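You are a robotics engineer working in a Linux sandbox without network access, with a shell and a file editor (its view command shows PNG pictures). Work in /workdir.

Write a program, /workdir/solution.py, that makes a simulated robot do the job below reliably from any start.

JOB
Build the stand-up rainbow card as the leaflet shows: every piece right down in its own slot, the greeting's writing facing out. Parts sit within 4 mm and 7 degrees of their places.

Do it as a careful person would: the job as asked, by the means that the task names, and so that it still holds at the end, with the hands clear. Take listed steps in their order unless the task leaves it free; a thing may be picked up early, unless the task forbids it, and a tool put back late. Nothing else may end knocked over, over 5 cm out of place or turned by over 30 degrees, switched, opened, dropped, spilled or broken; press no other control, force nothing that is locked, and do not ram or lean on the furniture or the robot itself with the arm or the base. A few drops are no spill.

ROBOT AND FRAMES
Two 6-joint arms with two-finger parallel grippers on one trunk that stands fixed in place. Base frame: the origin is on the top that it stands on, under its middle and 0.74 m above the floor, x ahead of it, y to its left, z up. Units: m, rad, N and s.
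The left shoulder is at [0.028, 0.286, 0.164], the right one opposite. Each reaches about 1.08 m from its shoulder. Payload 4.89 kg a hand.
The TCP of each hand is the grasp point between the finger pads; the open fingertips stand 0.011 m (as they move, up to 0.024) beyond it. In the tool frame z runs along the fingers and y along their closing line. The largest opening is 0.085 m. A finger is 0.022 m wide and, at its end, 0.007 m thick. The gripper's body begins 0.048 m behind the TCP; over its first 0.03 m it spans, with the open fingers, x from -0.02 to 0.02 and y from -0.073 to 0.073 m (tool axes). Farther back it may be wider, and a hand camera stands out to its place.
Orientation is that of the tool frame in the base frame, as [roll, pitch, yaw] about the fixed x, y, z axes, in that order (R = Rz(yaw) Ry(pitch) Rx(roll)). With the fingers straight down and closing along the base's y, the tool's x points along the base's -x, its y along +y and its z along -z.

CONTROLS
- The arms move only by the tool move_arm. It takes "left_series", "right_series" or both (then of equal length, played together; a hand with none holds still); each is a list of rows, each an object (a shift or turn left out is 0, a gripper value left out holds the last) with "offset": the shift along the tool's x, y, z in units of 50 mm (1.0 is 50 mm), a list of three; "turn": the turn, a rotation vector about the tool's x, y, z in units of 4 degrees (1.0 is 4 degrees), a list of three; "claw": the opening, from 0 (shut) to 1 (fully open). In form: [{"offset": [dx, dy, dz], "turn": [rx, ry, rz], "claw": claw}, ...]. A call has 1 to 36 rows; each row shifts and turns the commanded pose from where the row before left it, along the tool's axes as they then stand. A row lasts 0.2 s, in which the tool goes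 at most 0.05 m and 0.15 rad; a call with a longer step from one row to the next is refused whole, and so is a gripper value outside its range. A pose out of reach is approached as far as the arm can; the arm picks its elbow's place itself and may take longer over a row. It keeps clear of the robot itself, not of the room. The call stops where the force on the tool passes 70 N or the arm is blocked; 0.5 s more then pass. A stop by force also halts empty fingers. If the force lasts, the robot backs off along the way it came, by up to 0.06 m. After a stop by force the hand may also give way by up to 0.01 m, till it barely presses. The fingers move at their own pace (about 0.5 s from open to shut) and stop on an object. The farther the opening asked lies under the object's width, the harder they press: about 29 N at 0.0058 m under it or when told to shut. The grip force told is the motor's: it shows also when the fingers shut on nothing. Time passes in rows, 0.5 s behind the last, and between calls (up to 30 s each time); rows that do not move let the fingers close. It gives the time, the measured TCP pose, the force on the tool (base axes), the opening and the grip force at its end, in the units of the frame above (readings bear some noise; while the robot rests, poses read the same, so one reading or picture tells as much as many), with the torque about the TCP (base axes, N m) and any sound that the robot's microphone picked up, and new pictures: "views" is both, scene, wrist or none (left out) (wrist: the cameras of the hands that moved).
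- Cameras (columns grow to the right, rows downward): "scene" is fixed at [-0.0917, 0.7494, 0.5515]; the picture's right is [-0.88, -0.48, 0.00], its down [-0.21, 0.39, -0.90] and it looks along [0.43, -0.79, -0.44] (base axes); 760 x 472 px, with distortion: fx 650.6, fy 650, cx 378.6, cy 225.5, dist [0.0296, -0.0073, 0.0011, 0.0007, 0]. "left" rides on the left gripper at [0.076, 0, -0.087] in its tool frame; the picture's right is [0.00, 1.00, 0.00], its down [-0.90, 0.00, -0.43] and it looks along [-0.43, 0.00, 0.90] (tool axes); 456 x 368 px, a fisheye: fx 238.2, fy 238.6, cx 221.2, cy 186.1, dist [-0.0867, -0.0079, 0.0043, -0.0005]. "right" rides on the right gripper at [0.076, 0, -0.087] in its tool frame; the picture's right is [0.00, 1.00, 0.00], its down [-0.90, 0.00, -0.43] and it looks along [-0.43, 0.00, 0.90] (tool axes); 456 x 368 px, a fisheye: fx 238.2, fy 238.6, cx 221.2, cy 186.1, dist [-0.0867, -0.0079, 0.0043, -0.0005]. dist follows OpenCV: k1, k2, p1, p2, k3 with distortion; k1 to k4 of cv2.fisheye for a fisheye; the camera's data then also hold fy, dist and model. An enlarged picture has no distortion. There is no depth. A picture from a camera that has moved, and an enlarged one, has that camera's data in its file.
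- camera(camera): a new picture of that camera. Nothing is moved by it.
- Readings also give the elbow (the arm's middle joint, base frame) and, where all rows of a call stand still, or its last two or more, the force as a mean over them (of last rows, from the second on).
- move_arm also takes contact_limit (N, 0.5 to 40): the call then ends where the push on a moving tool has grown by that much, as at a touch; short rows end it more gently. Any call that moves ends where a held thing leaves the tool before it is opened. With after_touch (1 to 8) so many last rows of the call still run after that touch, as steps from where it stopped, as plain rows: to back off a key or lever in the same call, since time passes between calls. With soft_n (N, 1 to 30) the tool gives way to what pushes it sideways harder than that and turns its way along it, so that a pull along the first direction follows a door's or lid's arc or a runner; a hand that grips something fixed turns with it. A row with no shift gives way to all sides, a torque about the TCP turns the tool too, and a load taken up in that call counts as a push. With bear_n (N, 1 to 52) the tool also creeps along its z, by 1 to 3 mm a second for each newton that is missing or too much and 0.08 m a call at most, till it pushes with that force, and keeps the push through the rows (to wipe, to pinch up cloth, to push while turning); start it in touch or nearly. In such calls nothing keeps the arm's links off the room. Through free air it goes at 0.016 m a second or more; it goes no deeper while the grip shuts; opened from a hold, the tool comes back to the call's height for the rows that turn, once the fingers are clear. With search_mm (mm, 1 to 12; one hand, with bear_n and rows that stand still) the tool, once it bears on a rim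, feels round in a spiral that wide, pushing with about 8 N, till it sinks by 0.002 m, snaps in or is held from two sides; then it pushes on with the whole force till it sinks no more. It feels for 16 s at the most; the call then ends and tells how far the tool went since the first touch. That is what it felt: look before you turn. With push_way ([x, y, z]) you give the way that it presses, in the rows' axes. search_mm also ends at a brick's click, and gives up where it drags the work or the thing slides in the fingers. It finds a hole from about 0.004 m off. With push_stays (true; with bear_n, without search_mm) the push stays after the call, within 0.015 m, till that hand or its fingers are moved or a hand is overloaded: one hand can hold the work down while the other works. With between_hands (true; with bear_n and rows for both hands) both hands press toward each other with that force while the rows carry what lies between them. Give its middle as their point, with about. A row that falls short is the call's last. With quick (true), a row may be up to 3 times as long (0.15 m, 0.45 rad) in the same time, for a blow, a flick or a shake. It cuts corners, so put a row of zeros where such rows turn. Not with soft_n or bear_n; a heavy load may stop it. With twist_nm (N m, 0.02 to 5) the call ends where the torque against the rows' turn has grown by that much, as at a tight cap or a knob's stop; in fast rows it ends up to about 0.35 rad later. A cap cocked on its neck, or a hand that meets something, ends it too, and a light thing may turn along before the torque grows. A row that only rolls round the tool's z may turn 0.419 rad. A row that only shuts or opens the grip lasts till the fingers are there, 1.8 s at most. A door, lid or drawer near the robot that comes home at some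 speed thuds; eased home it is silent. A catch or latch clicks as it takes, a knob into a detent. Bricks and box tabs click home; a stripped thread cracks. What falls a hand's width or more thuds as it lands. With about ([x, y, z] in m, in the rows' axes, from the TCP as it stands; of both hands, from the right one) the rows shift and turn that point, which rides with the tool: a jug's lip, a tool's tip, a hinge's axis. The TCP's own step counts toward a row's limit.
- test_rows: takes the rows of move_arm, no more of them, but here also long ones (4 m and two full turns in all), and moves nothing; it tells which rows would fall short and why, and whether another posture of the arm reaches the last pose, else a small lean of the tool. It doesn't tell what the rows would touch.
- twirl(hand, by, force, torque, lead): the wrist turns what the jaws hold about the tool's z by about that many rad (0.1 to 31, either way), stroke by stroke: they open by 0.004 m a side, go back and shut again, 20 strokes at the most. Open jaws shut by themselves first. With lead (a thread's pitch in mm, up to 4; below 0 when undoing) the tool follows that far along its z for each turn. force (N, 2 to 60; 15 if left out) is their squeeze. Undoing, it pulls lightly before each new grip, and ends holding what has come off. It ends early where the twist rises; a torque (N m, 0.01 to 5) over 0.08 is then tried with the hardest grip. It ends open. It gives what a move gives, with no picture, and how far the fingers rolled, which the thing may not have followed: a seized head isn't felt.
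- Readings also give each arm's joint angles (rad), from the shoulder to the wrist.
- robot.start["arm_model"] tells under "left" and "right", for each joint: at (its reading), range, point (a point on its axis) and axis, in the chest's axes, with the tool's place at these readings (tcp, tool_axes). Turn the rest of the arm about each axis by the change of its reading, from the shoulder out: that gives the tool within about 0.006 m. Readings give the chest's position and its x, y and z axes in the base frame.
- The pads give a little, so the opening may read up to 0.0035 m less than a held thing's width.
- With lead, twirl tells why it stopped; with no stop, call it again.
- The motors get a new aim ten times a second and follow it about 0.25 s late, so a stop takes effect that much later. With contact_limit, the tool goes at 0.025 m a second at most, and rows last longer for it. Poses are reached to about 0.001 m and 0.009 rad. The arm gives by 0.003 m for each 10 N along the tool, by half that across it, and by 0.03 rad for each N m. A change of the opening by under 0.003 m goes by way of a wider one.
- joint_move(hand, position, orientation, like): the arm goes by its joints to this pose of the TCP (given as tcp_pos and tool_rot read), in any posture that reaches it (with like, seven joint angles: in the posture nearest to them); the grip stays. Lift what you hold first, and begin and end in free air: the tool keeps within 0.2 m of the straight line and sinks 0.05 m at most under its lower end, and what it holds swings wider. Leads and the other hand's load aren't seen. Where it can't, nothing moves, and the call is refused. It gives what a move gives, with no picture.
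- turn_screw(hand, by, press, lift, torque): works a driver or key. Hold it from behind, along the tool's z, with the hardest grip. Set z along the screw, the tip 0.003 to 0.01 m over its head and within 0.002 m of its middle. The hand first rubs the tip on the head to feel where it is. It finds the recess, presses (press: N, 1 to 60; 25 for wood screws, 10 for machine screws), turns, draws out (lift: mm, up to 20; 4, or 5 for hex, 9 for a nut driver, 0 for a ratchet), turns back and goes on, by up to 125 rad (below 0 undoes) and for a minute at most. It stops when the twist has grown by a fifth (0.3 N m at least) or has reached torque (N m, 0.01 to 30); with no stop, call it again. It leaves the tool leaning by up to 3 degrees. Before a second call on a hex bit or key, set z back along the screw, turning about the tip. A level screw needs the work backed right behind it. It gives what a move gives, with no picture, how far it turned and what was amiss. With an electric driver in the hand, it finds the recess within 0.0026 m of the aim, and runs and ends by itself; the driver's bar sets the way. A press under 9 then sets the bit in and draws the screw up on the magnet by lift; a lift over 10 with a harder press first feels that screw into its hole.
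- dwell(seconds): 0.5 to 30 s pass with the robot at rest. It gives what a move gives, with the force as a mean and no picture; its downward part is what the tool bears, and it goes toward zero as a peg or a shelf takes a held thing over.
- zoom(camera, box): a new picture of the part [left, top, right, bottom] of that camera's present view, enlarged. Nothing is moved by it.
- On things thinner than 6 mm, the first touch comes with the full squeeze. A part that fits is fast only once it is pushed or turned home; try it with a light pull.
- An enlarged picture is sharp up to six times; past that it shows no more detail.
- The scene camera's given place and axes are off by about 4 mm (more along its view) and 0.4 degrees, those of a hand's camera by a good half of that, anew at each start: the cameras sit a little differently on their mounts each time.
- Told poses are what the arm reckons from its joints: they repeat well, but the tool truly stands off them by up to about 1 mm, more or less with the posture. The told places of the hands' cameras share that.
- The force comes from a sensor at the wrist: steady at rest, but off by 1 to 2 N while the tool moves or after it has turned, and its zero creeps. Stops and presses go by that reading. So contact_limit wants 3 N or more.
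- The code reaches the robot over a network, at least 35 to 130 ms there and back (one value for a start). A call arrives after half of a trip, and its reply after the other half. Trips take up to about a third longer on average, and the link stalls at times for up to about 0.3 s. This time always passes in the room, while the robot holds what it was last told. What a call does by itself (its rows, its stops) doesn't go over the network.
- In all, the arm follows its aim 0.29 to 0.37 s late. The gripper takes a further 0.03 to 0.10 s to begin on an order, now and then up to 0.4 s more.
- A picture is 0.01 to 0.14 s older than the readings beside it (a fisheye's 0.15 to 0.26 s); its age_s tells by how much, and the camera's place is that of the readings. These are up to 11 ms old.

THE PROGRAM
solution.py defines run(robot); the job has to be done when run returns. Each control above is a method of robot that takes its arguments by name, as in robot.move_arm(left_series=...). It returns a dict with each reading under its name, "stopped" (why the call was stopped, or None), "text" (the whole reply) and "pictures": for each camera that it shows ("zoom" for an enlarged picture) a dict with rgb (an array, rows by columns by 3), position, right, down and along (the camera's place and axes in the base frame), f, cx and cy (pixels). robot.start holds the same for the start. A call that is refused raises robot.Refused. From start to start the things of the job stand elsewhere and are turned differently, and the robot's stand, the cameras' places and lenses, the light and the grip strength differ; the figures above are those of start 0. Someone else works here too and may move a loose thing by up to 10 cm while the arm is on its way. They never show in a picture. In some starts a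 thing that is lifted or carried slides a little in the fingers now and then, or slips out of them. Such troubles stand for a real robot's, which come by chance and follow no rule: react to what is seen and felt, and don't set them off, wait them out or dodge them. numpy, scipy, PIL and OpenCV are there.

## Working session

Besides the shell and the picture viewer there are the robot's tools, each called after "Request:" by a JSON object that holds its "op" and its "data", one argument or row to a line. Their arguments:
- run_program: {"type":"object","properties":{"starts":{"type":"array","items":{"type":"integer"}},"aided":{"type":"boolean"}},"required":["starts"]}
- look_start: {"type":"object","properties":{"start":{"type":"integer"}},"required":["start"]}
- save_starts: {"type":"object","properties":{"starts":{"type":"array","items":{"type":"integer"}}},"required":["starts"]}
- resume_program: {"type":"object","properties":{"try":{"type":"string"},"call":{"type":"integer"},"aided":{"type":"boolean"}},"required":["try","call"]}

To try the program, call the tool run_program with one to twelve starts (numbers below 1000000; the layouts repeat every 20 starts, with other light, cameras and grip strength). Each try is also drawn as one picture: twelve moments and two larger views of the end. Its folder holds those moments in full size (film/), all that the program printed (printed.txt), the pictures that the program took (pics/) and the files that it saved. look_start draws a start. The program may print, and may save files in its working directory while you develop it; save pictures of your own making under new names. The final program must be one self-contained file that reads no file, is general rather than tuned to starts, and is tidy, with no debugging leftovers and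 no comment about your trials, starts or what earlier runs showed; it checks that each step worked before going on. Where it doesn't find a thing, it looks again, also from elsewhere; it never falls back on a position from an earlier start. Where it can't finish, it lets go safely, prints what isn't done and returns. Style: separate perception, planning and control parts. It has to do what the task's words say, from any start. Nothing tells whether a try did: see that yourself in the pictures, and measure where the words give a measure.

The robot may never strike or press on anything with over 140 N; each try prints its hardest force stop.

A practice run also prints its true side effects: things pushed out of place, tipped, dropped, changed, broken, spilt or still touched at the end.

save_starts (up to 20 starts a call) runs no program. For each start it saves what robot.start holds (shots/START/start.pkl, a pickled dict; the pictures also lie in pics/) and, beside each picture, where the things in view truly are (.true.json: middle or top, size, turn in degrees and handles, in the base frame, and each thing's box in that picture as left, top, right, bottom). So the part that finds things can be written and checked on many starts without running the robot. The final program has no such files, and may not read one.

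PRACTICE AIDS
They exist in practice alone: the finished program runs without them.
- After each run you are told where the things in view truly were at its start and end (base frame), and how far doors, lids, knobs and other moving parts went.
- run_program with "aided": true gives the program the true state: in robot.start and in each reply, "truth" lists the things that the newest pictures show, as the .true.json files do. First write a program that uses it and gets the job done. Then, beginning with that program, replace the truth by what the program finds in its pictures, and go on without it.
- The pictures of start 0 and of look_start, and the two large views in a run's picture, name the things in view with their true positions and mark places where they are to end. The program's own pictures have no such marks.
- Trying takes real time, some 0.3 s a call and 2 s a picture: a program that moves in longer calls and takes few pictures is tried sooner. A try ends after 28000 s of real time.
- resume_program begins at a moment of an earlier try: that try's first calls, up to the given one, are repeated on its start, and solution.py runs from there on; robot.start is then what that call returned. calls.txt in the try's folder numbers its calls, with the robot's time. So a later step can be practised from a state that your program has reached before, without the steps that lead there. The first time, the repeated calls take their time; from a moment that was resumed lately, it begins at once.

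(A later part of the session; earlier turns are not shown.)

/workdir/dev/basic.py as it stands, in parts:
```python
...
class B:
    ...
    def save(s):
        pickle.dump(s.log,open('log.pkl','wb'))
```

View /workdir/runs/026_start215/film.png

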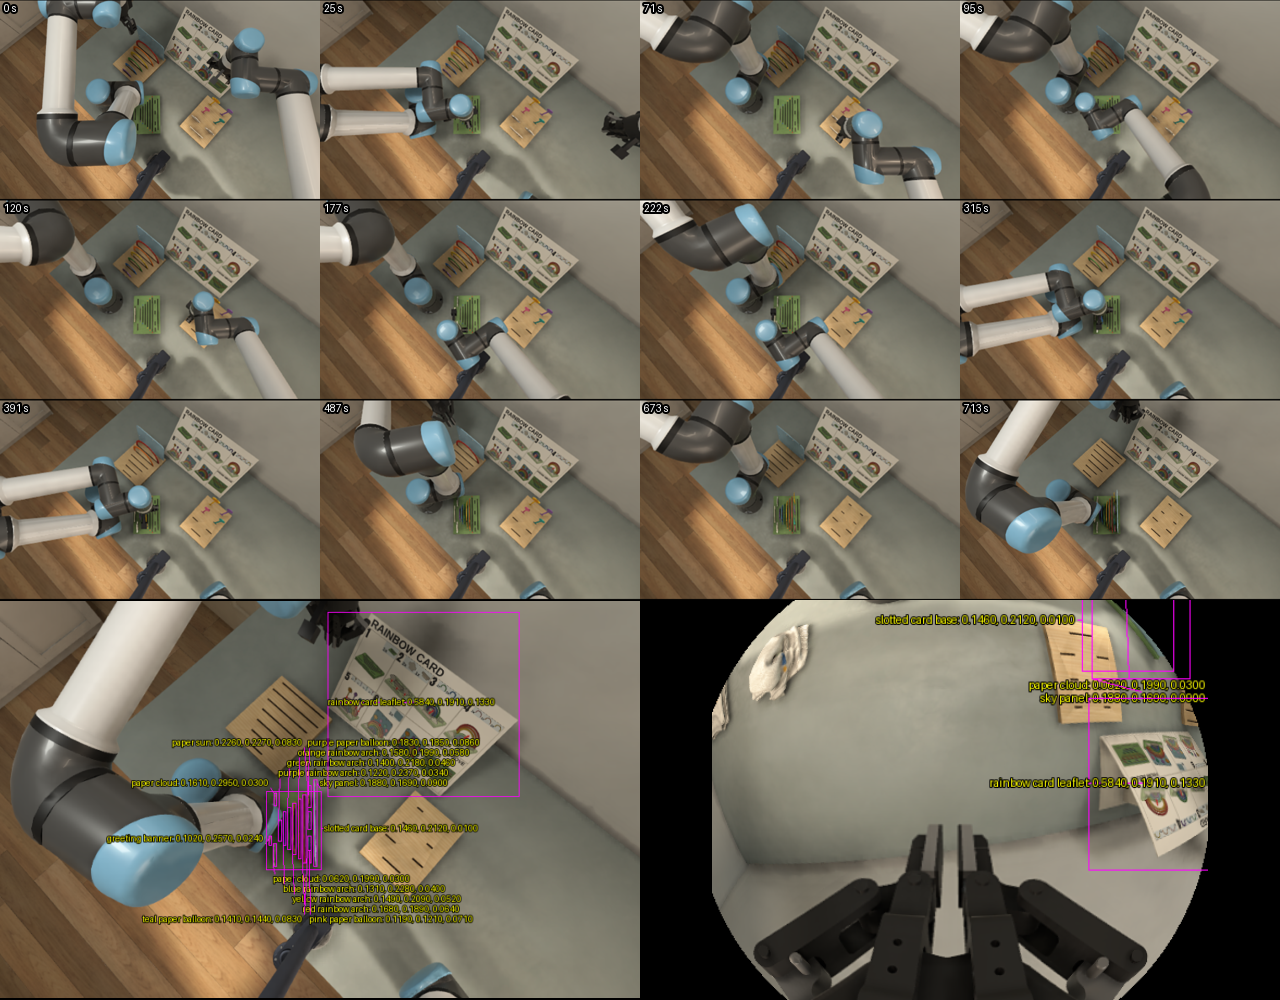

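Request:
{"op": "run_program", "data": {
  "starts": [1320,2321,3322,4323,5324,6325,7326,8327,9328,10329,11330,12331]
}}

```text
start 1320: the program ran to its end; ended at 718 s after 402 calls; force stops 0; side effects: none; picture: runs/027_start1320/film.png
truly, at the start (base frame, m): slotted card base middle [0.238, -0.044, 0.01], turned 6.0 degrees; greeting banner middle [0.262, -0.277, 0.024], turned -84.0 degrees; paper cloud middle [0.309, -0.225, 0.03], turned -84.0 degrees; paper cloud middle [0.319, -0.319, 0.03], turned -84.0 degrees; purple rainbow arch middle [0.238, 0.267, 0.034], turned -87.0 degrees; blue rainbow arch middle [0.272, 0.269, 0.04], turned -87.0 degrees; green rainbow arch middle [0.306, 0.271, 0.046], turned -87.0 degrees; yellow rainbow arch middle [0.34, 0.273, 0.052], turned -87.0 degrees; orange rainbow arch middle [0.374, 0.275, 0.058], turned -87.0 degrees; red rainbow arch middle [0.408, 0.276, 0.064], turned -87.0 degrees; pink paper balloon middle [0.366, -0.224, 0.071], turned -84.0 degrees; teal paper balloon middle [0.373, -0.308, 0.083], turned -84.0 degrees; purple paper balloon middle [0.433, -0.3, 0.086], turned -84.0 degrees; paper sun middle [0.425, -0.22, 0.083], turned -84.0 degrees; sky panel middle [0.44, 0.278, 0.09], turned -87.0 degrees; rainbow card leaflet middle [0.605, -0.018, 0.133], turned -93.0 degrees
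truly, at the end (base frame, m): slotted card base middle [0.237, -0.047, 0.01], turned 5.0 degrees; greeting banner middle [0.243, -0.109, 0.024], turned 5.0 degrees; paper cloud middle [0.173, -0.102, 0.03], turned 5.0 degrees; paper cloud middle [0.311, -0.089, 0.03], turned 5.0 degrees; purple rainbow arch middle [0.241, -0.081, 0.034], turned 5.0 degrees; blue rainbow arch middle [0.239, -0.069, 0.04], turned 5.0 degrees; green rainbow arch middle [0.238, -0.056, 0.046], turned 5.0 degrees; yellow rainbow arch middle [0.236, -0.043, 0.052], turned 5.0 degrees; orange rainbow arch middle [0.235, -0.029, 0.058], turned 5.0 degrees; red rainbow arch middle [0.234, -0.018, 0.064], turned 5.0 degrees; pink paper balloon middle [0.315, 0.006, 0.071], turned 5.0 degrees; teal paper balloon middle [0.282, 0.004, 0.083], turned 5.0 degrees; purple paper balloon middle [0.224, -0.003, 0.086], turned 6.0 degrees; paper sun middle [0.164, -0.007, 0.083], turned 5.0 degrees; sky panel middle [0.231, 0.013, 0.09], turned 5.0 degrees; narrow drying rack middle [0.347, -0.269, 0.01], turned -84.0 degrees
The card is built.

start 2321: the program ran to its end; ended at 943 s after 520 calls; force stops 0; side effects: none; picture: runs/027_start2321/film.png
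truly, at the start (base frame, m): slotted card base middle [0.308, 0.114, 0.01], turned 80.0 degrees; greeting banner middle [0.21, -0.144, 0.024], turned -91.0 degrees; paper cloud middle [0.263, -0.098, 0.03], turned -91.0 degrees; paper cloud middle [0.261, -0.192, 0.03], turned -91.0 degrees; purple rainbow arch middle [0.193, 0.387, 0.034], turned -80.0 degrees; blue rainbow arch middle [0.226, 0.393, 0.04], turned -80.0 degrees; green rainbow arch middle [0.26, 0.398, 0.046], turned -80.0 degrees; yellow rainbow arch middle [0.293, 0.404, 0.052], turned -80.0 degrees; orange rainbow arch middle [0.327, 0.41, 0.058], turned -80.0 degrees; red rainbow arch middle [0.36, 0.416, 0.064], turned -80.0 degrees; pink paper balloon middle [0.319, -0.104, 0.071], turned -91.0 degrees; teal paper balloon middle [0.316, -0.188, 0.083], turned -91.0 degrees; purple paper balloon middle [0.376, -0.187, 0.086], turned -91.0 degrees; paper sun middle [0.378, -0.107, 0.083], turned -91.0 degrees; sky panel middle [0.393, 0.421, 0.09], turned -80.0 degrees; rainbow card leaflet middle [0.546, 0.123, 0.133], turned -89.0 degrees
truly, at the end (base frame, m): slotted card base middle [0.306, 0.111, 0.01], turned 80.0 degrees; greeting banner middle [0.369, 0.1, 0.024], turned 80.0 degrees; paper cloud middle [0.343, 0.034, 0.03], turned 80.0 degrees; paper cloud middle [0.366, 0.171, 0.03], turned 80.0 degrees; purple rainbow arch middle [0.341, 0.105, 0.034], turned 80.0 degrees; blue rainbow arch middle [0.328, 0.108, 0.04], turned 80.0 degrees; green rainbow arch middle [0.315, 0.109, 0.046], turned 80.0 degrees; yellow rainbow arch middle [0.302, 0.111, 0.052], turned 80.0 degrees; orange rainbow arch middle [0.288, 0.113, 0.058], turned 80.0 degrees; red rainbow arch middle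 [0.276, 0.116, 0.064], turned 80.0 degrees; pink paper balloon middle [0.277, 0.2, 0.071], turned 80.0 degrees; teal paper balloon middle [0.272, 0.167, 0.083], turned 80.0 degrees; purple paper balloon middle [0.26, 0.111, 0.086], turned 80.0 degrees; paper sun middle [0.252, 0.051, 0.083], turned 80.0 degrees; sky panel middle [0.248, 0.12, 0.09], turned 80.0 degrees; rainbow card leaflet middle [0.546, 0.123, 0.133], turned -89.0 degrees
The right cloud: it slipped out of the fingers.
The teal balloon: the fingers did not close on it.
The teal balloon: the fingers did not close on it.
The card is built.

start 3322: the program ran to its end; ended at 996 s after 568 calls; force stops 0; side effects: none; picture: runs/027_start3322/film.png
truly, at the start (base frame, m): slotted card base middle [0.212, 0.085, 0.01], turned 4.0 degrees; greeting banner middle [0.263, -0.202, 0.024], turned -91.0 degrees; paper cloud middle [0.316, -0.156, 0.03], turned -91.0 degrees; paper cloud middle [0.315, -0.25, 0.03], turned -91.0 degrees; purple rainbow arch middle [0.238, 0.31, 0.034], turned -90.0 degrees; blue rainbow arch middle [0.272, 0.31, 0.04], turned -90.0 degrees; green rainbow arch middle [0.306, 0.31, 0.046], turned -90.0 degrees; yellow rainbow arch middle [0.34, 0.31, 0.052], turned -90.0 degrees; orange rainbow arch middle [0.374, 0.31, 0.058], turned -90.0 degrees; red rainbow arch middle [0.408, 0.31, 0.064], turned -90.0 degrees; pink paper balloon middle [0.372, -0.161, 0.071], turned -91.0 degrees; teal paper balloon middle [0.37, -0.245, 0.083], turned -91.0 degrees; purple paper balloon middle [0.43, -0.244, 0.086], turned -91.0 degrees; paper sun middle [0.431, -0.164, 0.083], turned -91.0 degrees; sky panel middle [0.441, 0.31, 0.09], turned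 -90.0 degrees; wide drying rack middle [0.34, 0.31, 0.01], turned -90.0 degrees
truly, at the end (base frame, m): slotted card base middle [0.213, 0.086, 0.01], turned 4.0 degrees; greeting banner middle [0.217, 0.023, 0.024], turned 4.0 degrees; paper cloud middle [0.147, 0.032, 0.03], turned 4.0 degrees; paper cloud middle [0.285, 0.041, 0.03], turned 4.0 degrees; purple rainbow arch middle [0.216, 0.051, 0.034], turned 4.0 degrees; blue rainbow arch middle [0.215, 0.064, 0.04], turned 4.0 degrees; green rainbow arch middle [0.213, 0.077, 0.046], turned 4.0 degrees; yellow rainbow arch middle [0.212, 0.089, 0.052], turned 4.0 degrees; orange rainbow arch middle [0.212, 0.104, 0.058], turned 4.0 degrees; red rainbow arch middle [0.211, 0.116, 0.064], turned 4.0 degrees; pink paper balloon middle [0.292, 0.137, 0.071], turned 4.0 degrees; teal paper balloon middle [0.26, 0.135, 0.083], turned 4.0 degrees; purple paper balloon middle [0.201, 0.132, 0.086], turned 4.0 degrees; paper sun middle [0.142, 0.126, 0.083], turned 4.0 degrees; sky panel middle [0.471, 0.293, 0.062], turned -88.0 degrees; wide drying rack middle [0.34, 0.31, 0.01], turned -90.0 degrees
The purple arch: it slipped out of the fingers.
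The sky panel: its place in the fingers could not be measured.
The sky panel: no hand can take it there.
The sky panel: no hand can take it there.
The sky panel: no hand can take it there.
The sky panel: no hand can take it there.
The sky panel: no hand can take it there.
The sky panel: no hand can take it there.
Stopped: the sky panel could not be put in. Not done: sky panel.

start 4323: the program ran to its end; ended at 886 s after 499 calls; force stops 0; side effects: none; picture: runs/027_start4323/film.png
truly, at the start (base frame, m): slotted card base middle [0.195, 0.027, 0.01], turned 72.0 degrees; greeting banner middle [0.206, -0.204, 0.024], turned -93.0 degrees; paper cloud middle [0.261, -0.16, 0.03], turned -93.0 degrees; paper cloud middle [0.256, -0.253, 0.03], turned -93.0 degrees; purple rainbow arch middle [0.188, 0.335, 0.034], turned -95.0 degrees; blue rainbow arch middle [0.222, 0.332, 0.04], turned -95.0 degrees; green rainbow arch middle [0.256, 0.329, 0.046], turned -95.0 degrees; yellow rainbow arch middle [0.29, 0.326, 0.052], turned -95.0 degrees; orange rainbow arch middle [0.324, 0.323, 0.058], turned -95.0 degrees; red rainbow arch middle [0.358, 0.32, 0.064], turned -95.0 degrees; pink paper balloon middle [0.317, -0.167, 0.071], turned -93.0 degrees; teal paper balloon middle [0.311, -0.251, 0.083], turned -93.0 degrees; purple paper balloon middle [0.371, -0.253, 0.086], turned -93.0 degrees; paper sun middle [0.376, -0.173, 0.083], turned -93.0 degrees; sky panel middle [0.39, 0.317, 0.09], turned -95.0 degrees; rainbow card leaflet middle [0.54, 0.074, 0.133], turned -89.0 degrees
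truly, at the end (base frame, m): slotted card base middle [0.197, 0.026, 0.01], turned 73.0 degrees; greeting banner middle [0.257, 0.008, 0.024], turned 73.0 degrees; paper cloud middle [0.224, -0.054, 0.03], turned 73.0 degrees; paper cloud middle [0.264, 0.078, 0.03], turned 73.0 degrees; purple rainbow arch middle [0.23, 0.016, 0.034], turned 73.0 degrees; blue rainbow arch middle [0.218, 0.02, 0.04], turned 73.0 degrees; green rainbow arch middle [0.205, 0.023, 0.046], turned 73.0 degrees; yellow rainbow arch middle [0.194, 0.026, 0.052], turned 73.0 degrees; orange rainbow arch middle [0.18, 0.031, 0.058], turned 73.0 degrees; red rainbow arch middle [0.167, 0.035, 0.064], turned 73.0 degrees; pink paper balloon middle [0.177, 0.118, 0.071], turned 73.0 degrees; teal paper balloon middle [0.168, 0.087, 0.083], turned 73.0 degrees; purple paper balloon middle [0.152, 0.031, 0.086], turned 74.0 degrees; paper sun middle [0.134, -0.026, 0.083], turned 73.0 degrees; sky panel middle [0.139, 0.043, 0.09], turned 73.0 degrees; wide drying rack middle [0.29, 0.326, 0.01], turned -95.0 degrees
The greeting banner: it slipped out of the fingers.
The orange arch: there is no free way.
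The card is built.

start 5324: the program ran to its end; ended at 751 s after 417 calls; force stops 0; side effects: none; picture: runs/027_start5324/film.png
truly, at the start (base frame, m): slotted card base middle [0.17, -0.074, 0.01], turned 65.0 degrees; greeting banner middle [0.208, -0.327, 0.024], turned -90.0 degrees; paper cloud middle [0.259, -0.28, 0.03], turned -90.0 degrees; paper cloud middle [0.26, -0.374, 0.03], turned -90.0 degrees; purple rainbow arch middle [0.194, 0.21, 0.034], turned -83.0 degrees; blue rainbow arch middle [0.228, 0.214, 0.04], turned -83.0 degrees; green rainbow arch middle [0.261, 0.219, 0.046], turned -83.0 degrees; yellow rainbow arch middle [0.295, 0.223, 0.052], turned -83.0 degrees; orange rainbow arch middle [0.329, 0.228, 0.058], turned -83.0 degrees; red rainbow arch middle [0.363, 0.232, 0.064], turned -83.0 degrees; pink paper balloon middle [0.316, -0.285, 0.071], turned -90.0 degrees; teal paper balloon middle [0.315, -0.369, 0.083], turned -90.0 degrees; purple paper balloon middle [0.375, -0.366, 0.086], turned -90.0 degrees; paper sun middle [0.375, -0.287, 0.083], turned -90.0 degrees; sky panel middle [0.395, 0.236, 0.09], turned -83.0 degrees; rainbow card leaflet middle [0.542, -0.064, 0.133], turned -89.0 degrees
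truly, at the end (base frame, m): slotted card base middle [0.173, -0.075, 0.01], turned 64.0 degrees; greeting banner middle [0.23, -0.103, 0.024], turned 64.0 degrees; paper cloud middle [0.187, -0.158, 0.03], turned 64.0 degrees; paper cloud middle [0.247, -0.034, 0.03], turned 64.0 degrees; purple rainbow arch middle [0.204, -0.09, 0.034], turned 64.0 degrees; blue rainbow arch middle [0.193, -0.084, 0.04], turned 64.0 degrees; green rainbow arch middle [0.181, -0.079, 0.046], turned 64.0 degrees; yellow rainbow arch middle [0.169, -0.074, 0.052], turned 64.0 degrees; orange rainbow arch middle [0.158, -0.067, 0.058], turned 64.0 degrees; red rainbow arch middle [0.145, -0.062, 0.064], turned 64.0 degrees; pink paper balloon middle [0.168, 0.019, 0.071], turned 64.0 degrees; teal paper balloon middle [0.153, -0.01, 0.083], turned 64.0 degrees; purple paper balloon middle [0.129, -0.063, 0.086], turned 64.0 degrees; paper sun middle [0.103, -0.117, 0.083], turned 64.0 degrees; sky panel middle [0.119, -0.049, 0.09], turned 64.0 degrees; narrow drying rack middle [0.293, -0.327, 0.01], turned -90.0 degrees
The card is built.

start 6325: the program ran to its end; ended at 711 s after 393 calls; force stops 0; side effects: none; picture: runs/027_start6325/film.png
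truly, at the start (base frame, m): slotted card base middle [0.189, 0.075, 0.01], turned 39.0 degrees; greeting banner middle [0.26, -0.181, 0.024], turned -90.0 degrees; paper cloud middle [0.312, -0.134, 0.03], turned -90.0 degrees; paper cloud middle [0.312, -0.228, 0.03], turned -90.0 degrees; purple rainbow arch middle [0.243, 0.365, 0.034], turned -95.0 degrees; blue rainbow arch middle [0.277, 0.362, 0.04], turned -95.0 degrees; green rainbow arch middle [0.311, 0.359, 0.046], turned -95.0 degrees; yellow rainbow arch middle [0.345, 0.356, 0.052], turned -95.0 degrees; orange rainbow arch middle [0.379, 0.353, 0.058], turned -95.0 degrees; red rainbow arch middle [0.412, 0.349, 0.064], turned -95.0 degrees; pink paper balloon middle [0.369, -0.139, 0.071], turned -90.0 degrees; teal paper balloon middle [0.367, -0.223, 0.083], turned -90.0 degrees; purple paper balloon middle [0.427, -0.221, 0.086], turned -90.0 degrees; paper sun middle [0.427, -0.141, 0.083], turned -90.0 degrees; sky panel middle [0.445, 0.346, 0.09], turned -95.0 degrees; rainbow card leaflet middle [0.588, 0.032, 0.133], turned -89.0 degrees
truly, at the end (base frame, m): slotted card base middle [0.191, 0.074, 0.01], turned 38.0 degrees; greeting banner middle [0.23, 0.025, 0.024], turned 38.0 degrees; paper cloud middle [0.167, -0.007, 0.03], turned 38.0 degrees; paper cloud middle [0.275, 0.078, 0.03], turned 38.0 degrees; purple rainbow arch middle [0.212, 0.047, 0.034], turned 38.0 degrees; blue rainbow arch middle [0.204, 0.057, 0.04], turned 38.0 degrees; green rainbow arch middle [0.196, 0.067, 0.046], turned 38.0 degrees; yellow rainbow arch middle [0.188, 0.077, 0.052], turned 38.0 degrees; orange rainbow arch middle [0.18, 0.086, 0.058], turned 38.0 degrees; red rainbow arch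 middle [0.171, 0.099, 0.064], turned 38.0 degrees; pink paper balloon middle [0.227, 0.161, 0.071], turned 38.0 degrees; teal paper balloon middle [0.202, 0.14, 0.083], turned 39.0 degrees; purple paper balloon middle [0.156, 0.104, 0.086], turned 38.0 degrees; paper sun middle [0.11, 0.067, 0.083], turned 39.0 degrees; sky panel middle [0.153, 0.121, 0.09], turned 38.0 degrees; wide drying rack middle [0.345, 0.356, 0.01], turned -95.0 degrees
The card is built.

start 7326: the program ran to its end; ended at 650 s after 398 calls; force stops 0; side effects: none; picture: runs/027_start7326/film.png
truly, at the start (base frame, m): slotted card base middle [0.303, 0.061, 0.01], turned -34.0 degrees; greeting banner middle [0.256, -0.185, 0.024], turned -93.0 degrees; paper cloud middle [0.31, -0.141, 0.03], turned -93.0 degrees; paper cloud middle [0.305, -0.235, 0.03], turned -93.0 degrees; purple rainbow arch middle [0.245, 0.367, 0.034], turned -96.0 degrees; blue rainbow arch middle [0.279, 0.364, 0.04], turned -96.0 degrees; green rainbow arch middle [0.313, 0.36, 0.046], turned -96.0 degrees; yellow rainbow arch middle [0.347, 0.357, 0.052], turned -96.0 degrees; orange rainbow arch middle [0.38, 0.353, 0.058], turned -96.0 degrees; red rainbow arch middle [0.414, 0.35, 0.064], turned -96.0 degrees; pink paper balloon middle [0.366, -0.148, 0.071], turned -93.0 degrees; teal paper balloon middle [0.361, -0.232, 0.083], turned -93.0 degrees; purple paper balloon middle [0.421, -0.232, 0.086], turned -93.0 degrees; paper sun middle [0.425, -0.153, 0.083], turned -93.0 degrees; sky panel middle [0.447, 0.347, 0.09], turned -96.0 degrees; rainbow card leaflet middle [0.601, 0.049, 0.133], turned -93.0 degrees
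truly, at the end (base frame, m): slotted card base middle [0.301, 0.056, 0.01], turned -35.0 degrees; greeting banner middle [0.265, 0.004, 0.024], turned -35.0 degrees; paper cloud middle [0.216, 0.055, 0.03], turned -35.0 degrees; paper cloud middle [0.33, -0.023, 0.03], turned -35.0 degrees; purple rainbow arch middle [0.281, 0.028, 0.034], turned -35.0 degrees; blue rainbow arch middle [0.289, 0.038, 0.04], turned -35.0 degrees; green rainbow arch middle [0.296, 0.049, 0.046], turned -35.0 degrees; yellow rainbow arch middle [0.304, 0.06, 0.052], turned -35.0 degrees; orange rainbow arch middle [0.311, 0.071, 0.058], turned -35.0 degrees; red rainbow arch middle [0.319, 0.082, 0.064], turned -35.0 degrees; pink paper balloon middle [0.395, 0.046, 0.071], turned -35.0 degrees; teal paper balloon middle [0.368, 0.065, 0.083], turned -35.0 degrees; purple paper balloon middle [0.32, 0.098, 0.086], turned -34.0 degrees; paper sun middle [0.27, 0.13, 0.083], turned -35.0 degrees; sky panel middle [0.336, 0.106, 0.09], turned -35.0 degrees; wide drying rack middle [0.347, 0.357, 0.01], turned -96.0 degrees
The card is built.

start 8327: the program ran to its end; ended at 883 s after 503 calls; force stops 0; side effects: none; picture: runs/027_start8327/film.png
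truly, at the start (base frame, m): slotted card base middle [0.28, -0.114, 0.01], turned -23.0 degrees; greeting banner middle [0.262, -0.357, 0.024], turned -82.0 degrees; paper cloud middle [0.307, -0.303, 0.03], turned -82.0 degrees; paper cloud middle [0.32, -0.396, 0.03], turned -82.0 degrees; purple rainbow arch middle [0.24, 0.147, 0.034], turned -83.0 degrees; blue rainbow arch middle [0.273, 0.151, 0.04], turned -83.0 degrees; green rainbow arch middle [0.307, 0.155, 0.046], turned -83.0 degrees; yellow rainbow arch middle [0.341, 0.16, 0.052], turned -83.0 degrees; orange rainbow arch middle [0.375, 0.164, 0.058], turned -83.0 degrees; red rainbow arch middle [0.408, 0.169, 0.064], turned -83.0 degrees; pink paper balloon middle [0.364, -0.3, 0.071], turned -82.0 degrees; teal paper balloon middle [0.375, -0.383, 0.083], turned -82.0 degrees; purple paper balloon middle [0.434, -0.372, 0.086], turned -82.0 degrees; paper sun middle [0.422, -0.293, 0.083], turned -82.0 degrees; sky panel middle [0.441, 0.173, 0.09], turned -83.0 degrees; rainbow card leaflet middle [0.607, -0.089, 0.133], turned -90.0 degrees
truly, at the end (base frame, m): slotted card base middle [0.279, -0.118, 0.01], turned -24.0 degrees; greeting banner middle [0.253, -0.175, 0.024], turned -24.0 degrees; paper cloud middle [0.196, -0.134, 0.03], turned -24.0 degrees; paper cloud middle [0.322, -0.19, 0.03], turned -24.0 degrees; purple rainbow arch middle [0.265, -0.15, 0.034], turned -24.0 degrees; blue rainbow arch middle [0.27, -0.138, 0.04], turned -24.0 degrees; green rainbow arch middle [0.275, -0.126, 0.046], turned -24.0 degrees; yellow rainbow arch middle [0.281, -0.114, 0.052], turned -24.0 degrees; orange rainbow arch middle [0.286, -0.102, 0.058], turned -24.0 degrees; red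 rainbow arch middle [0.291, -0.089, 0.064], turned -24.0 degrees; pink paper balloon middle [0.373, -0.11, 0.071], turned -24.0 degrees; teal paper balloon middle [0.343, -0.097, 0.083], turned -24.0 degrees; purple paper balloon middle [0.289, -0.073, 0.086], turned -24.0 degrees; paper sun middle [0.235, -0.049, 0.083], turned -24.0 degrees; sky panel middle [0.303, -0.063, 0.09], turned -24.0 degrees; narrow drying rack middle [0.346, -0.345, 0.01], turned -82.0 degrees
The card is built.

start 9328: the program ran to its end; ended at 680 s after 395 calls; force stops 0; side effects: none; picture: runs/027_start9328/film.png
truly, at the start (base frame, m): slotted card base middle [0.257, -0.111, 0.01], turned -158.0 degrees; greeting banner middle [0.255, -0.345, 0.024], turned -90.0 degrees; paper cloud middle [0.307, -0.298, 0.03], turned -90.0 degrees; paper cloud middle [0.307, -0.392, 0.03], turned -90.0 degrees; purple rainbow arch middle [0.243, 0.119, 0.034], turned -82.0 degrees; blue rainbow arch middle [0.277, 0.124, 0.04], turned -82.0 degrees; green rainbow arch middle [0.31, 0.129, 0.046], turned -82.0 degrees; yellow rainbow arch middle [0.344, 0.134, 0.052], turned -82.0 degrees; orange rainbow arch middle [0.378, 0.139, 0.058], turned -82.0 degrees; red rainbow arch middle [0.411, 0.144, 0.064], turned -82.0 degrees; pink paper balloon middle [0.364, -0.303, 0.071], turned -90.0 degrees; teal paper balloon middle [0.363, -0.387, 0.083], turned -90.0 degrees; purple paper balloon middle [0.423, -0.385, 0.086], turned -90.0 degrees; paper sun middle [0.423, -0.305, 0.083], turned -90.0 degrees; sky panel middle [0.444, 0.149, 0.09], turned -82.0 degrees; narrow drying rack middle [0.34, -0.345, 0.01], turned -90.0 degrees
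truly, at the end (base frame, m): slotted card base middle [0.257, -0.11, 0.01], turned -158.0 degrees; greeting banner middle [0.234, -0.052, 0.024], turned -158.0 degrees; paper cloud middle [0.303, -0.039, 0.03], turned -158.0 degrees; paper cloud middle [0.175, -0.09, 0.03], turned -158.0 degrees; purple rainbow arch middle [0.244, -0.078, 0.034], turned -158.0 degrees; blue rainbow arch middle [0.249, -0.09, 0.04], turned -158.0 degrees; green rainbow arch middle [0.253, -0.102, 0.046], turned -158.0 degrees; yellow rainbow arch middle [0.259, -0.115, 0.052], turned -158.0 degrees; orange rainbow arch middle [0.263, -0.127, 0.058], turned -158.0 degrees; red rainbow arch middle [0.268, -0.139, 0.064], turned -158.0 degrees; pink paper balloon middle [0.196, -0.183, 0.071], turned -158.0 degrees; teal paper balloon middle [0.228, -0.171, 0.083], turned -158.0 degrees; purple paper balloon middle [0.281, -0.148, 0.086], turned -158.0 degrees; paper sun middle [0.337, -0.127, 0.083], turned -158.0 degrees; sky panel middle [0.278, -0.164, 0.09], turned -158.0 degrees; narrow drying rack middle [0.341, -0.345, 0.01], turned -90.0 degrees
The card is built.

start 10329: the program ran to its end; ended at 707 s after 394 calls; force stops 0; side effects: none; picture: runs/027_start10329/film.png
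truly, at the start (base frame, m): slotted card base middle [0.372, -0.032, 0.01], turned 95.0 degrees; greeting banner middle [0.269, -0.258, 0.024], turned -86.0 degrees; paper cloud middle [0.319, -0.208, 0.03], turned -86.0 degrees; paper cloud middle [0.324, -0.302, 0.03], turned -86.0 degrees; purple rainbow arch middle [0.238, 0.217, 0.034], turned -82.0 degrees; blue rainbow arch middle [0.272, 0.222, 0.04], turned -82.0 degrees; green rainbow arch middle [0.306, 0.226, 0.046], turned -82.0 degrees; yellow rainbow arch middle [0.339, 0.231, 0.052], turned -82.0 degrees; orange rainbow arch middle [0.373, 0.236, 0.058], turned -82.0 degrees; red rainbow arch middle [0.407, 0.241, 0.064], turned -82.0 degrees; pink paper balloon middle [0.375, -0.21, 0.071], turned -86.0 degrees; teal paper balloon middle [0.379, -0.294, 0.083], turned -86.0 degrees; purple paper balloon middle [0.439, -0.288, 0.086], turned -86.0 degrees; paper sun middle [0.434, -0.208, 0.083], turned -86.0 degrees; sky panel middle [0.439, 0.246, 0.09], turned -82.0 degrees; rainbow card leaflet middle [0.607, -0.015, 0.133], turned -89.0 degrees
truly, at the end (base frame, m): slotted card base middle [0.376, -0.031, 0.01], turned 94.0 degrees; greeting banner middle [0.439, -0.027, 0.024], turned 94.0 degrees; paper cloud middle [0.429, -0.097, 0.03], turned 94.0 degrees; paper cloud middle [0.42, 0.041, 0.03], turned 94.0 degrees; purple rainbow arch middle [0.411, -0.029, 0.034], turned 94.0 degrees; blue rainbow arch middle [0.398, -0.03, 0.04], turned 94.0 degrees; green rainbow arch middle [0.385, -0.031, 0.046], turned 94.0 degrees; yellow rainbow arch middle [0.372, -0.031, 0.052], turned 94.0 degrees; orange rainbow arch middle [0.359, -0.032, 0.058], turned 94.0 degrees; red rainbow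 arch middle [0.345, -0.033, 0.064], turned 94.0 degrees; pink paper balloon middle [0.326, 0.049, 0.071], turned 94.0 degrees; teal paper balloon middle [0.328, 0.016, 0.083], turned 93.0 degrees; purple paper balloon middle [0.331, -0.042, 0.086], turned 94.0 degrees; paper sun middle [0.337, -0.102, 0.083], turned 94.0 degrees; sky panel middle [0.316, -0.035, 0.09], turned 94.0 degrees; narrow drying rack middle [0.355, -0.253, 0.01], turned -86.0 degrees
The card is built.

start 11330: the program ran to its end; ended at 698 s after 393 calls; force stops 0; side effects: none; picture: runs/027_start11330/film.png
truly, at the start (base frame, m): slotted card base middle [0.191, -0.044, 0.01], turned -159.0 degrees; greeting banner middle [0.261, -0.304, 0.024], turned -92.0 degrees; paper cloud middle [0.315, -0.259, 0.03], turned -92.0 degrees; paper cloud middle [0.311, -0.353, 0.03], turned -92.0 degrees; purple rainbow arch middle [0.241, 0.246, 0.034], turned -96.0 degrees; blue rainbow arch middle [0.274, 0.242, 0.04], turned -96.0 degrees; green rainbow arch middle [0.308, 0.239, 0.046], turned -96.0 degrees; yellow rainbow arch middle [0.342, 0.235, 0.052], turned -96.0 degrees; orange rainbow arch middle [0.376, 0.232, 0.058], turned -96.0 degrees; red rainbow arch middle [0.41, 0.228, 0.064], turned -96.0 degrees; pink paper balloon middle [0.371, -0.266, 0.071], turned -92.0 degrees; teal paper balloon middle [0.367, -0.35, 0.083], turned -92.0 degrees; purple paper balloon middle [0.427, -0.35, 0.086], turned -92.0 degrees; paper sun middle [0.43, -0.27, 0.083], turned -92.0 degrees; sky panel middle [0.442, 0.225, 0.09], turned -96.0 degrees; rainbow card leaflet middle [0.598, -0.038, 0.133], turned -94.0 degrees
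truly, at the end (base frame, m): slotted card base middle [0.189, -0.04, 0.01], turned -157.0 degrees; greeting banner middle [0.165, 0.018, 0.024], turned -157.0 degrees; paper cloud middle [0.234, 0.032, 0.03], turned -157.0 degrees; paper cloud middle [0.107, -0.021, 0.03], turned -157.0 degrees; purple rainbow arch middle [0.176, -0.007, 0.034], turned -157.0 degrees; blue rainbow arch middle [0.181, -0.02, 0.04], turned -157.0 degrees; green rainbow arch middle [0.186, -0.032, 0.046], turned -157.0 degrees; yellow rainbow arch middle [0.191, -0.044, 0.052], turned -157.0 degrees; orange rainbow arch middle [0.196, -0.054, 0.058], turned -157.0 degrees; red rainbow arch middle [0.202, -0.068, 0.064], turned -157.0 degrees; pink paper balloon middle [0.13, -0.112, 0.071], turned -157.0 degrees; teal paper balloon middle [0.161, -0.101, 0.083], turned -157.0 degrees; purple paper balloon middle [0.215, -0.078, 0.086], turned -157.0 degrees; paper sun middle [0.27, -0.055, 0.083], turned -157.0 degrees; sky panel middle [0.213, -0.096, 0.09], turned -157.0 degrees; narrow drying rack middle [0.346, -0.307, 0.01], turned -92.0 degrees
The card is built.

start 12331: the program ran to its end; ended at 769 s after 408 calls; force stops 0; side effects: none; picture: runs/027_start12331/film.png
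truly, at the start (base frame, m): slotted card base middle [0.188, 0.006, 0.01], turned 91.0 degrees; greeting banner middle [0.205, -0.245, 0.024], turned -90.0 degrees; paper cloud middle [0.257, -0.198, 0.03], turned -90.0 degrees; paper cloud middle [0.257, -0.292, 0.03], turned -90.0 degrees; purple rainbow arch middle [0.195, 0.261, 0.034], turned -92.0 degrees; blue rainbow arch middle [0.229, 0.259, 0.04], turned -92.0 degrees; green rainbow arch middle [0.263, 0.258, 0.046], turned -92.0 degrees; yellow rainbow arch middle [0.297, 0.257, 0.052], turned -92.0 degrees; orange rainbow arch middle [0.331, 0.255, 0.058], turned -92.0 degrees; red rainbow arch middle [0.365, 0.254, 0.064], turned -92.0 degrees; pink paper balloon middle [0.314, -0.203, 0.071], turned -90.0 degrees; teal paper balloon middle [0.313, -0.287, 0.083], turned -90.0 degrees; purple paper balloon middle [0.372, -0.285, 0.086], turned -90.0 degrees; paper sun middle [0.372, -0.205, 0.083], turned -90.0 degrees; sky panel middle [0.398, 0.253, 0.09], turned -92.0 degrees; rainbow card leaflet middle [0.547, -0.046, 0.133], turned -94.0 degrees
truly, at the end (base frame, m): slotted card base middle [0.191, 0.007, 0.01], turned 92.0 degrees; greeting banner middle [0.254, 0.008, 0.024], turned 92.0 degrees; paper cloud middle [0.242, -0.06, 0.03], turned 92.0 degrees; paper cloud middle [0.238, 0.077, 0.03], turned 92.0 degrees; purple rainbow arch middle [0.226, 0.008, 0.034], turned 92.0 degrees; blue rainbow arch middle [0.213, 0.007, 0.04], turned 92.0 degrees; green rainbow arch middle [0.2, 0.007, 0.046], turned 92.0 degrees; yellow rainbow arch middle [0.187, 0.007, 0.052], turned 92.0 degrees; orange rainbow arch middle [0.174, 0.007, 0.058], turned 92.0 degrees; red rainbow arch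 middle [0.16, 0.006, 0.064], turned 92.0 degrees; pink paper balloon middle [0.144, 0.089, 0.071], turned 92.0 degrees; teal paper balloon middle [0.145, 0.055, 0.083], turned 92.0 degrees; purple paper balloon middle [0.148, -0.002, 0.086], turned 92.0 degrees; paper sun middle [0.15, -0.063, 0.083], turned 92.0 degrees; sky panel middle [0.131, 0.004, 0.09], turned 92.0 degrees; wide drying rack middle [0.297, 0.257, 0.01], turned -92.0 degrees
The card is built.
```

View /workdir/runs/027_start3322/film.png

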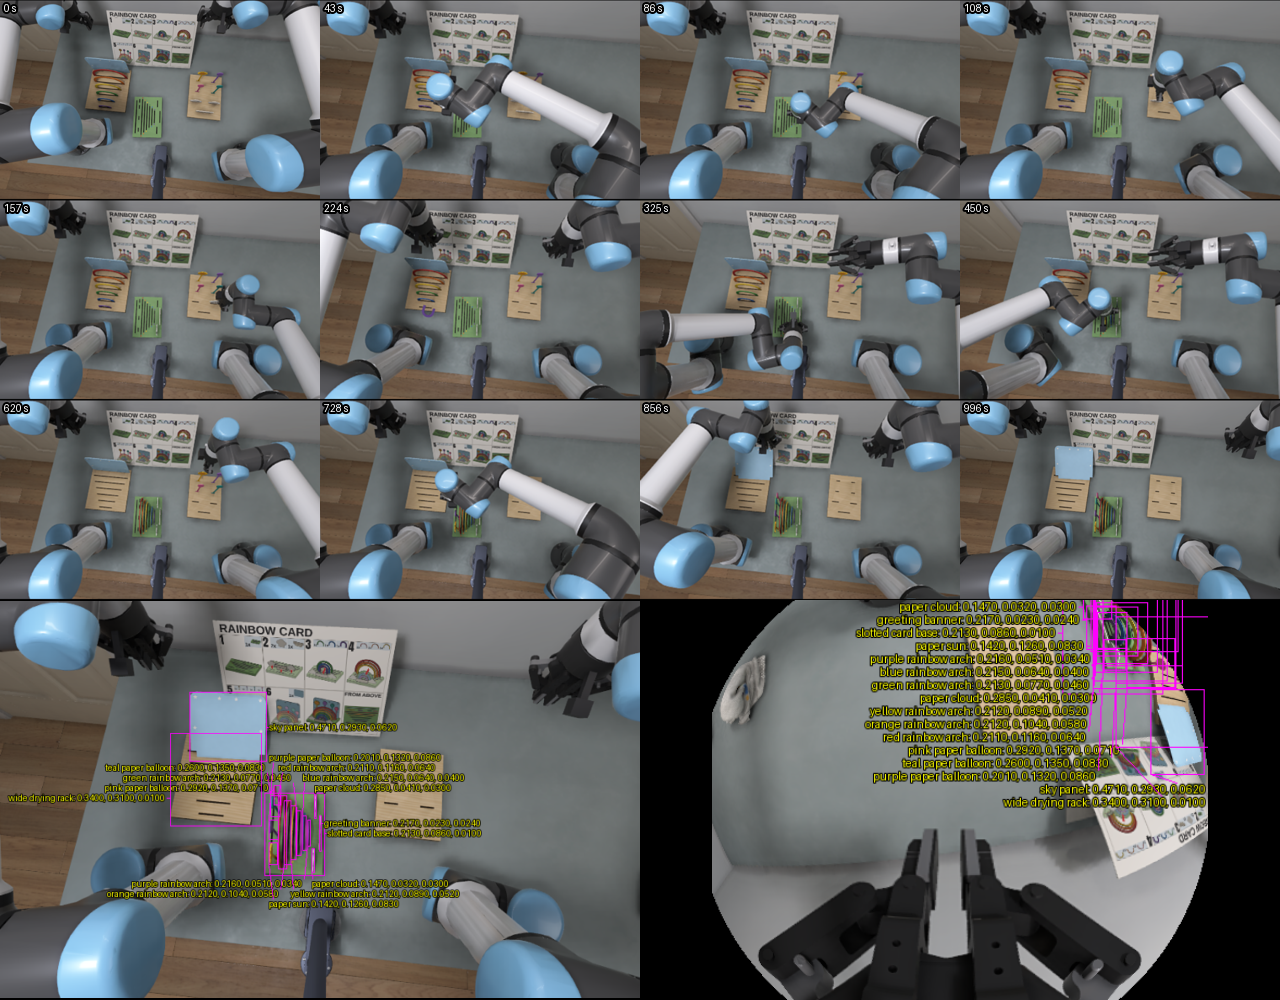

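```bash
cd /workdir; ls runs/027_start3322/pics/*.png | tail -75 | xargs -n1 basename | tr '\n' ' '; echo; tail -130 runs/027_start3322/calls.txt | awk '{printf "%s:%s:%s ", $1,$2,substr($4,1,4)}'; cat dev/wrap.py
```

```text
291_zoom.png 300_zoom.png 309_zoom.png 311_zoom.png 317_zoom.png 319_zoom.png 325_zoom.png 334_zoom.png 343_zoom.png 345_zoom.png 351_zoom.png 354_zoom.png 358_zoom.png 364_zoom.png 369_zoom.png 372_zoom.png 375_zoom.png 383_zoom.png 394_zoom.png 396_zoom.png 402_zoom.png 404_zoom.png 412_zoom.png 417_zoom.png 419_zoom.png 425_zoom.png 427_zoom.png 436_zoom.png 445_zoom.png 447_zoom.png 453_zoom.png 455_zoom.png 464_zoom.png 472_zoom.png 474_zoom.png 480_zoom.png 482_zoom.png 491_zoom.png 497_zoom.png 499_zoom.png 506_zoom.png 508_zoom.png 516_zoom.png 521_zoom.png 524_zoom.png 530_left.png 531_right.png 534_zoom.png 538_zoom.png 541_zoom.png 546_left.png 547_right.png 550_zoom.png 553_zoom.png 556_zoom.png 561_left.png 562_right.png 566_zoom.png 569_zoom.png 572_zoom.png 577_left.png 578_right.png 581_zoom.png 584_zoom.png 587_zoom.png 592_left.png 593_right.png 597_zoom.png 600_zoom.png 603_zoom.png 608_left.png 609_right.png 612_zoom.png 615_zoom.png 618_zoom.png 
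439:772.6:move 440:774.6:move 441:774.6:zoom 442:775.6:test 443:781.7:move 444:781.8:test 445:781.9:test 446:785.7:move 447:785.8:zoom 448:787.6:move 449:787.7:zoom 450:790.3:move 451:791.9:move 452:794.0:move 453:794.2:test 454:802.1:move 455:803.9:move 456:803.9:zoom 457:807.0:move 458:807.1:zoom 459:808.5:move 460:810.2:move 461:810.4:test 462:813.3:move 463:813.4:test 464:819.2:move 465:819.2:zoom 466:819.8:test 467:826.1:move 468:826.2:test 469:828.0:move 470:828.0:zoom 471:828.5:test 472:832.5:move 473:832.6:zoom 474:834.6:move 475:834.7:test 476:840.7:move 477:840.8:test 478:845.1:move 479:845.2:came 480:845.3:came 481:845.7:test 482:850.6:move 483:850.7:zoom 484:850.8:test 485:855.6:move 486:855.7:zoom 487:855.8:test 488:860.5:move 489:860.6:zoom 490:863.0:test 491:865.0:move 492:865.1:test 493:869.8:move 494:869.9:came 495:870.0:came 496:870.4:test 497:875.3:move 498:875.4:zoom 499:875.5:test 500:880.3:move 501:880.4:zoom 502:880.5:test 503:885.2:move 504:885.3:zoom 505:888.6:test 506:890.5:move 507:890.6:test 508:895.4:move 509:895.5:came 510:895.6:came 511:896.1:test 512:901.1:move 513:901.2:zoom 514:901.4:test 515:906.1:move 516:906.2:zoom 517:906.3:test 518:911.1:move 519:911.1:zoom 520:914.1:test 521:916.1:move 522:916.2:test 523:921.0:move 524:921.1:came 525:921.2:came 526:921.7:test 527:926.6:move 528:926.7:zoom 529:926.8:test 530:931.6:move 531:931.7:zoom 532:931.8:test 533:936.6:move 534:936.7:zoom 535:939.7:test 536:941.7:move 537:941.8:test 538:946.5:move 539:946.6:came 540:946.7:came 541:947.2:test 542:952.1:move 543:952.2:zoom 544:952.4:test 545:957.1:move 546:957.2:zoom 547:957.3:test 548:962.1:move 549:962.2:zoom 550:964.7:test 551:966.6:move 552:966.8:test 553:971.5:move 554:971.6:came 555:971.7:came 556:972.1:test 557:977.1:move 558:977.2:zoom 559:977.3:test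 560:982.1:move 561:982.1:zoom 562:982.3:test 563:987.2:move 564:987.3:zoom 565:990.4:test 566:994.5:move 567:994.6:test 568:996.4:move 

# ---------------- development logging (not part of the final program)
import pickle as _pk, traceback as _tb, time as _tm
_LOG=[];_TXT=[];_S={'n':0,'t':0,'depth':0}
np.set_printoptions(suppress=True,linewidth=220,precision=2)
def _say(*a): _TXT.append(f"[{_S['n']} {_S['t']}] "+' '.join(str(x) for x in a))
class _Robot:
    def __init__(s,r): s._r=r; s.start=r.start; s.Refused=r.Refused
    def __getattr__(s,name):
        f=getattr(s._r,name)
        def call(**k):
            _S['n']+=1
            t0=_tm.time();s0=_S['t'];r=f(**k);_S.setdefault('real',[]).append((name,r.get('time_s',s0)-s0,_tm.time()-t0))
            _S['t']=r.get('time_s',_S['t'])
            for p in r['pictures'].values(): p['call']=_S['n']
            _LOG.append(('call',_S['n'],name,k,{a:b for a,b in r.items() if a not in('pictures',)}))
            if name=='move_arm':
                h='left' if 'left_series' in k else 'right'
                snd=[l for l in r['text'].split('\n') if 'sound' in l or 'heard' in l or 'short' in l]
                _say('   move',h[0],len(k[h+'_series']),k.get('contact_limit',''),np.array(r[h+'_tcp_pos'])*1e3,'F',r.get(h+'_mean force',r[h+'_force']),'gap',r[h+'_finger_gap'],r[h+'_finger_force'],(r['stopped'] or '').replace('the force on the tool changed by as much as was asked; the commanded pose now lies on the row\'s line, as far along as the tool got','TOUCH'),*snd)
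            if name=='test_rows' and 'fall short' in r['text']: _say('   TEST',r['text'][:200])
            return r
        return call
def _fmt(v):
    if isinstance(v,np.ndarray) and v.shape==(4,4): return str(twist(v)*1e3)
    if isinstance(v,(Piece,Board)): return v.name
    if isinstance(v,Slot): return v.board.name
    if isinstance(v,Arm): return v.hand
    if isinstance(v,Grip): return f'Grip({v.hand} x{v.on_piece[0,3]*1e3:.0f} side{np.sign(v.on_piece[0,0])} lean{-np.degrees(np.arcsin(v.on_piece[2,0])):.0f} w{v.width*1e3:.0f})'
    if isinstance(v,(float,np.floating)): return f'{v:.4f}'
    if isinstance(v,tuple): return '('+', '.join(_fmt(x) for x in v)+')'
    if isinstance(v,(list,View,Builder,Kit)) or callable(v): return ''
    return str(v)
def _strip(v):
    if isinstance(v,View): return ('view',v.call,v.pose,v.white_,v.tool,v.gap,v.held)
    if isinstance(v,Board): return ('board',v.name,v.pose)
    if isinstance(v,Piece): return ('piece',v.name,v.last_known)
    if isinstance(v,list) and v and isinstance(v[0],Piece): return ('pieces',[None if p.slot is None else 'home' if p.slot is p.home else 'goal' for p in v],[b.pose for b in _S['b'].kit.boards])
    if isinstance(v,Kit): return _strip(v.pieces)
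    if isinstance(v,list) and v and isinstance(v[0],View): return [_strip(x) for x in v]
    if hasattr(v,'__dataclass_fields__'): return dict(v.__dict__)
    return v
def _trace(owner,name,keep=False,enter=False):
    f=getattr(owner,name,None) if owner else globals().get(name)
    if f is None: return
    def g(*a,**k):
        if enter: _say('>',name,*[_fmt(x) for x in a])
        rec=[_strip(x) for x in a] if keep else None
        t0=_tm.process_time()
        try: r=f(*a,**k)
        except Trouble as e:
            _say('!',name,repr(e)); raise
        if keep: _LOG.append(('fn',_S['n'],name,rec,k,_strip(r)))
        if name=='fit_edge_on': _say('  edge_on',twist(inv(a[2])@r)*1e3); return r
        if name=='fit_fingers': _say('  fingers',twist(inv(a[1])@r)*1e3); return r
        if name=='fit_face_on': _say('  face_on',twist(inv(a[3])@r[0])*1e3,r[1]); return r
        if not(enter and r is None): _say(' ',name,*[_fmt(x) for x in a if isinstance(x,(Piece,Board))],'->',_fmt(r),'cpu %.1f'%(_tm.process_time()-t0))
        return r
    setattr(owner,name,g) if owner else globals().__setitem__(name,g)
_vi=View.__init__
def _vinit(s,picture,frame,white,*a,**k):
    _vi(s,picture,frame,white,*a,**k); s.call=picture.get('call',0); s.white_=white
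View.__init__=_vinit
_bi=Builder.__init__
def _binit(s,r): _bi(s,r); _S['b']=s
Builder.__init__=_binit
for _n in ('locate_board','solve_mount','fit_board','fit_edge_on','fit_face_on','ink_share','locate_loose','colour_patches'): _trace(None,_n,keep=True)
for _n in ('table_white','fit_fingers','overlap'): _trace(None,_n)
for _n in ('survey','calibrate','choose_grip','pick','place','align','insert','measure_hold','press_down','let_go','find_again','find_fallen','hand_over','lay_down','press_again','check_writing','withdraw'): _trace(Builder,_n,enter=_n not in('align','insert','choose_grip'))
_run=run
def run(robot):
    t0=_tm.time()
    try:
        (globals().get('_dev') or _run)(_Robot(robot))
    except Exception:
        _say(_tb.format_exc()); print(_tb.format_exc()[-150:])
    finally:
        _say('real',round(_tm.time()-t0),{n:np.sum([(1,b,c) for a,b,c in _S.get('real',[]) if a==n],axis=0) for n in('move_arm','zoom','camera','test_rows')})
        open('trace.txt','w').write('\n'.join(_TXT)+'\n'); _pk.dump(_LOG,open('log.pkl','wb'))
```

```bash
cd /workdir && cat > dev/mont.py <<'E'
import sys,glob
from PIL import Image,ImageDraw
d=sys.argv[1]; W=int(sys.argv[2]); ns=sys.argv[3:]
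ims=[]
for n in ns:
    f=glob.glob(f'runs/{d}/pics/{int(n):03d}_*.png')[0]; im=Image.open(f).convert('RGB'); im.thumbnail((W,W)); ImageDraw.Draw(im).text((2,2),n,fill=(255,0,0)); ims.append(im)
c=min(len(ims),1300//W); r=-(-len(ims)//c); H=max(i.height for i in ims)
o=Image.new('RGB',(c*W,r*H))
for i,im in enumerate(ims): o.paste(im,(i%c*W,i//c*H))
o.save('dev/m.png')
E
python3 dev/mont.py 027_start3322 420 499 506 508 516 521 524
```

```text
(no output)
```

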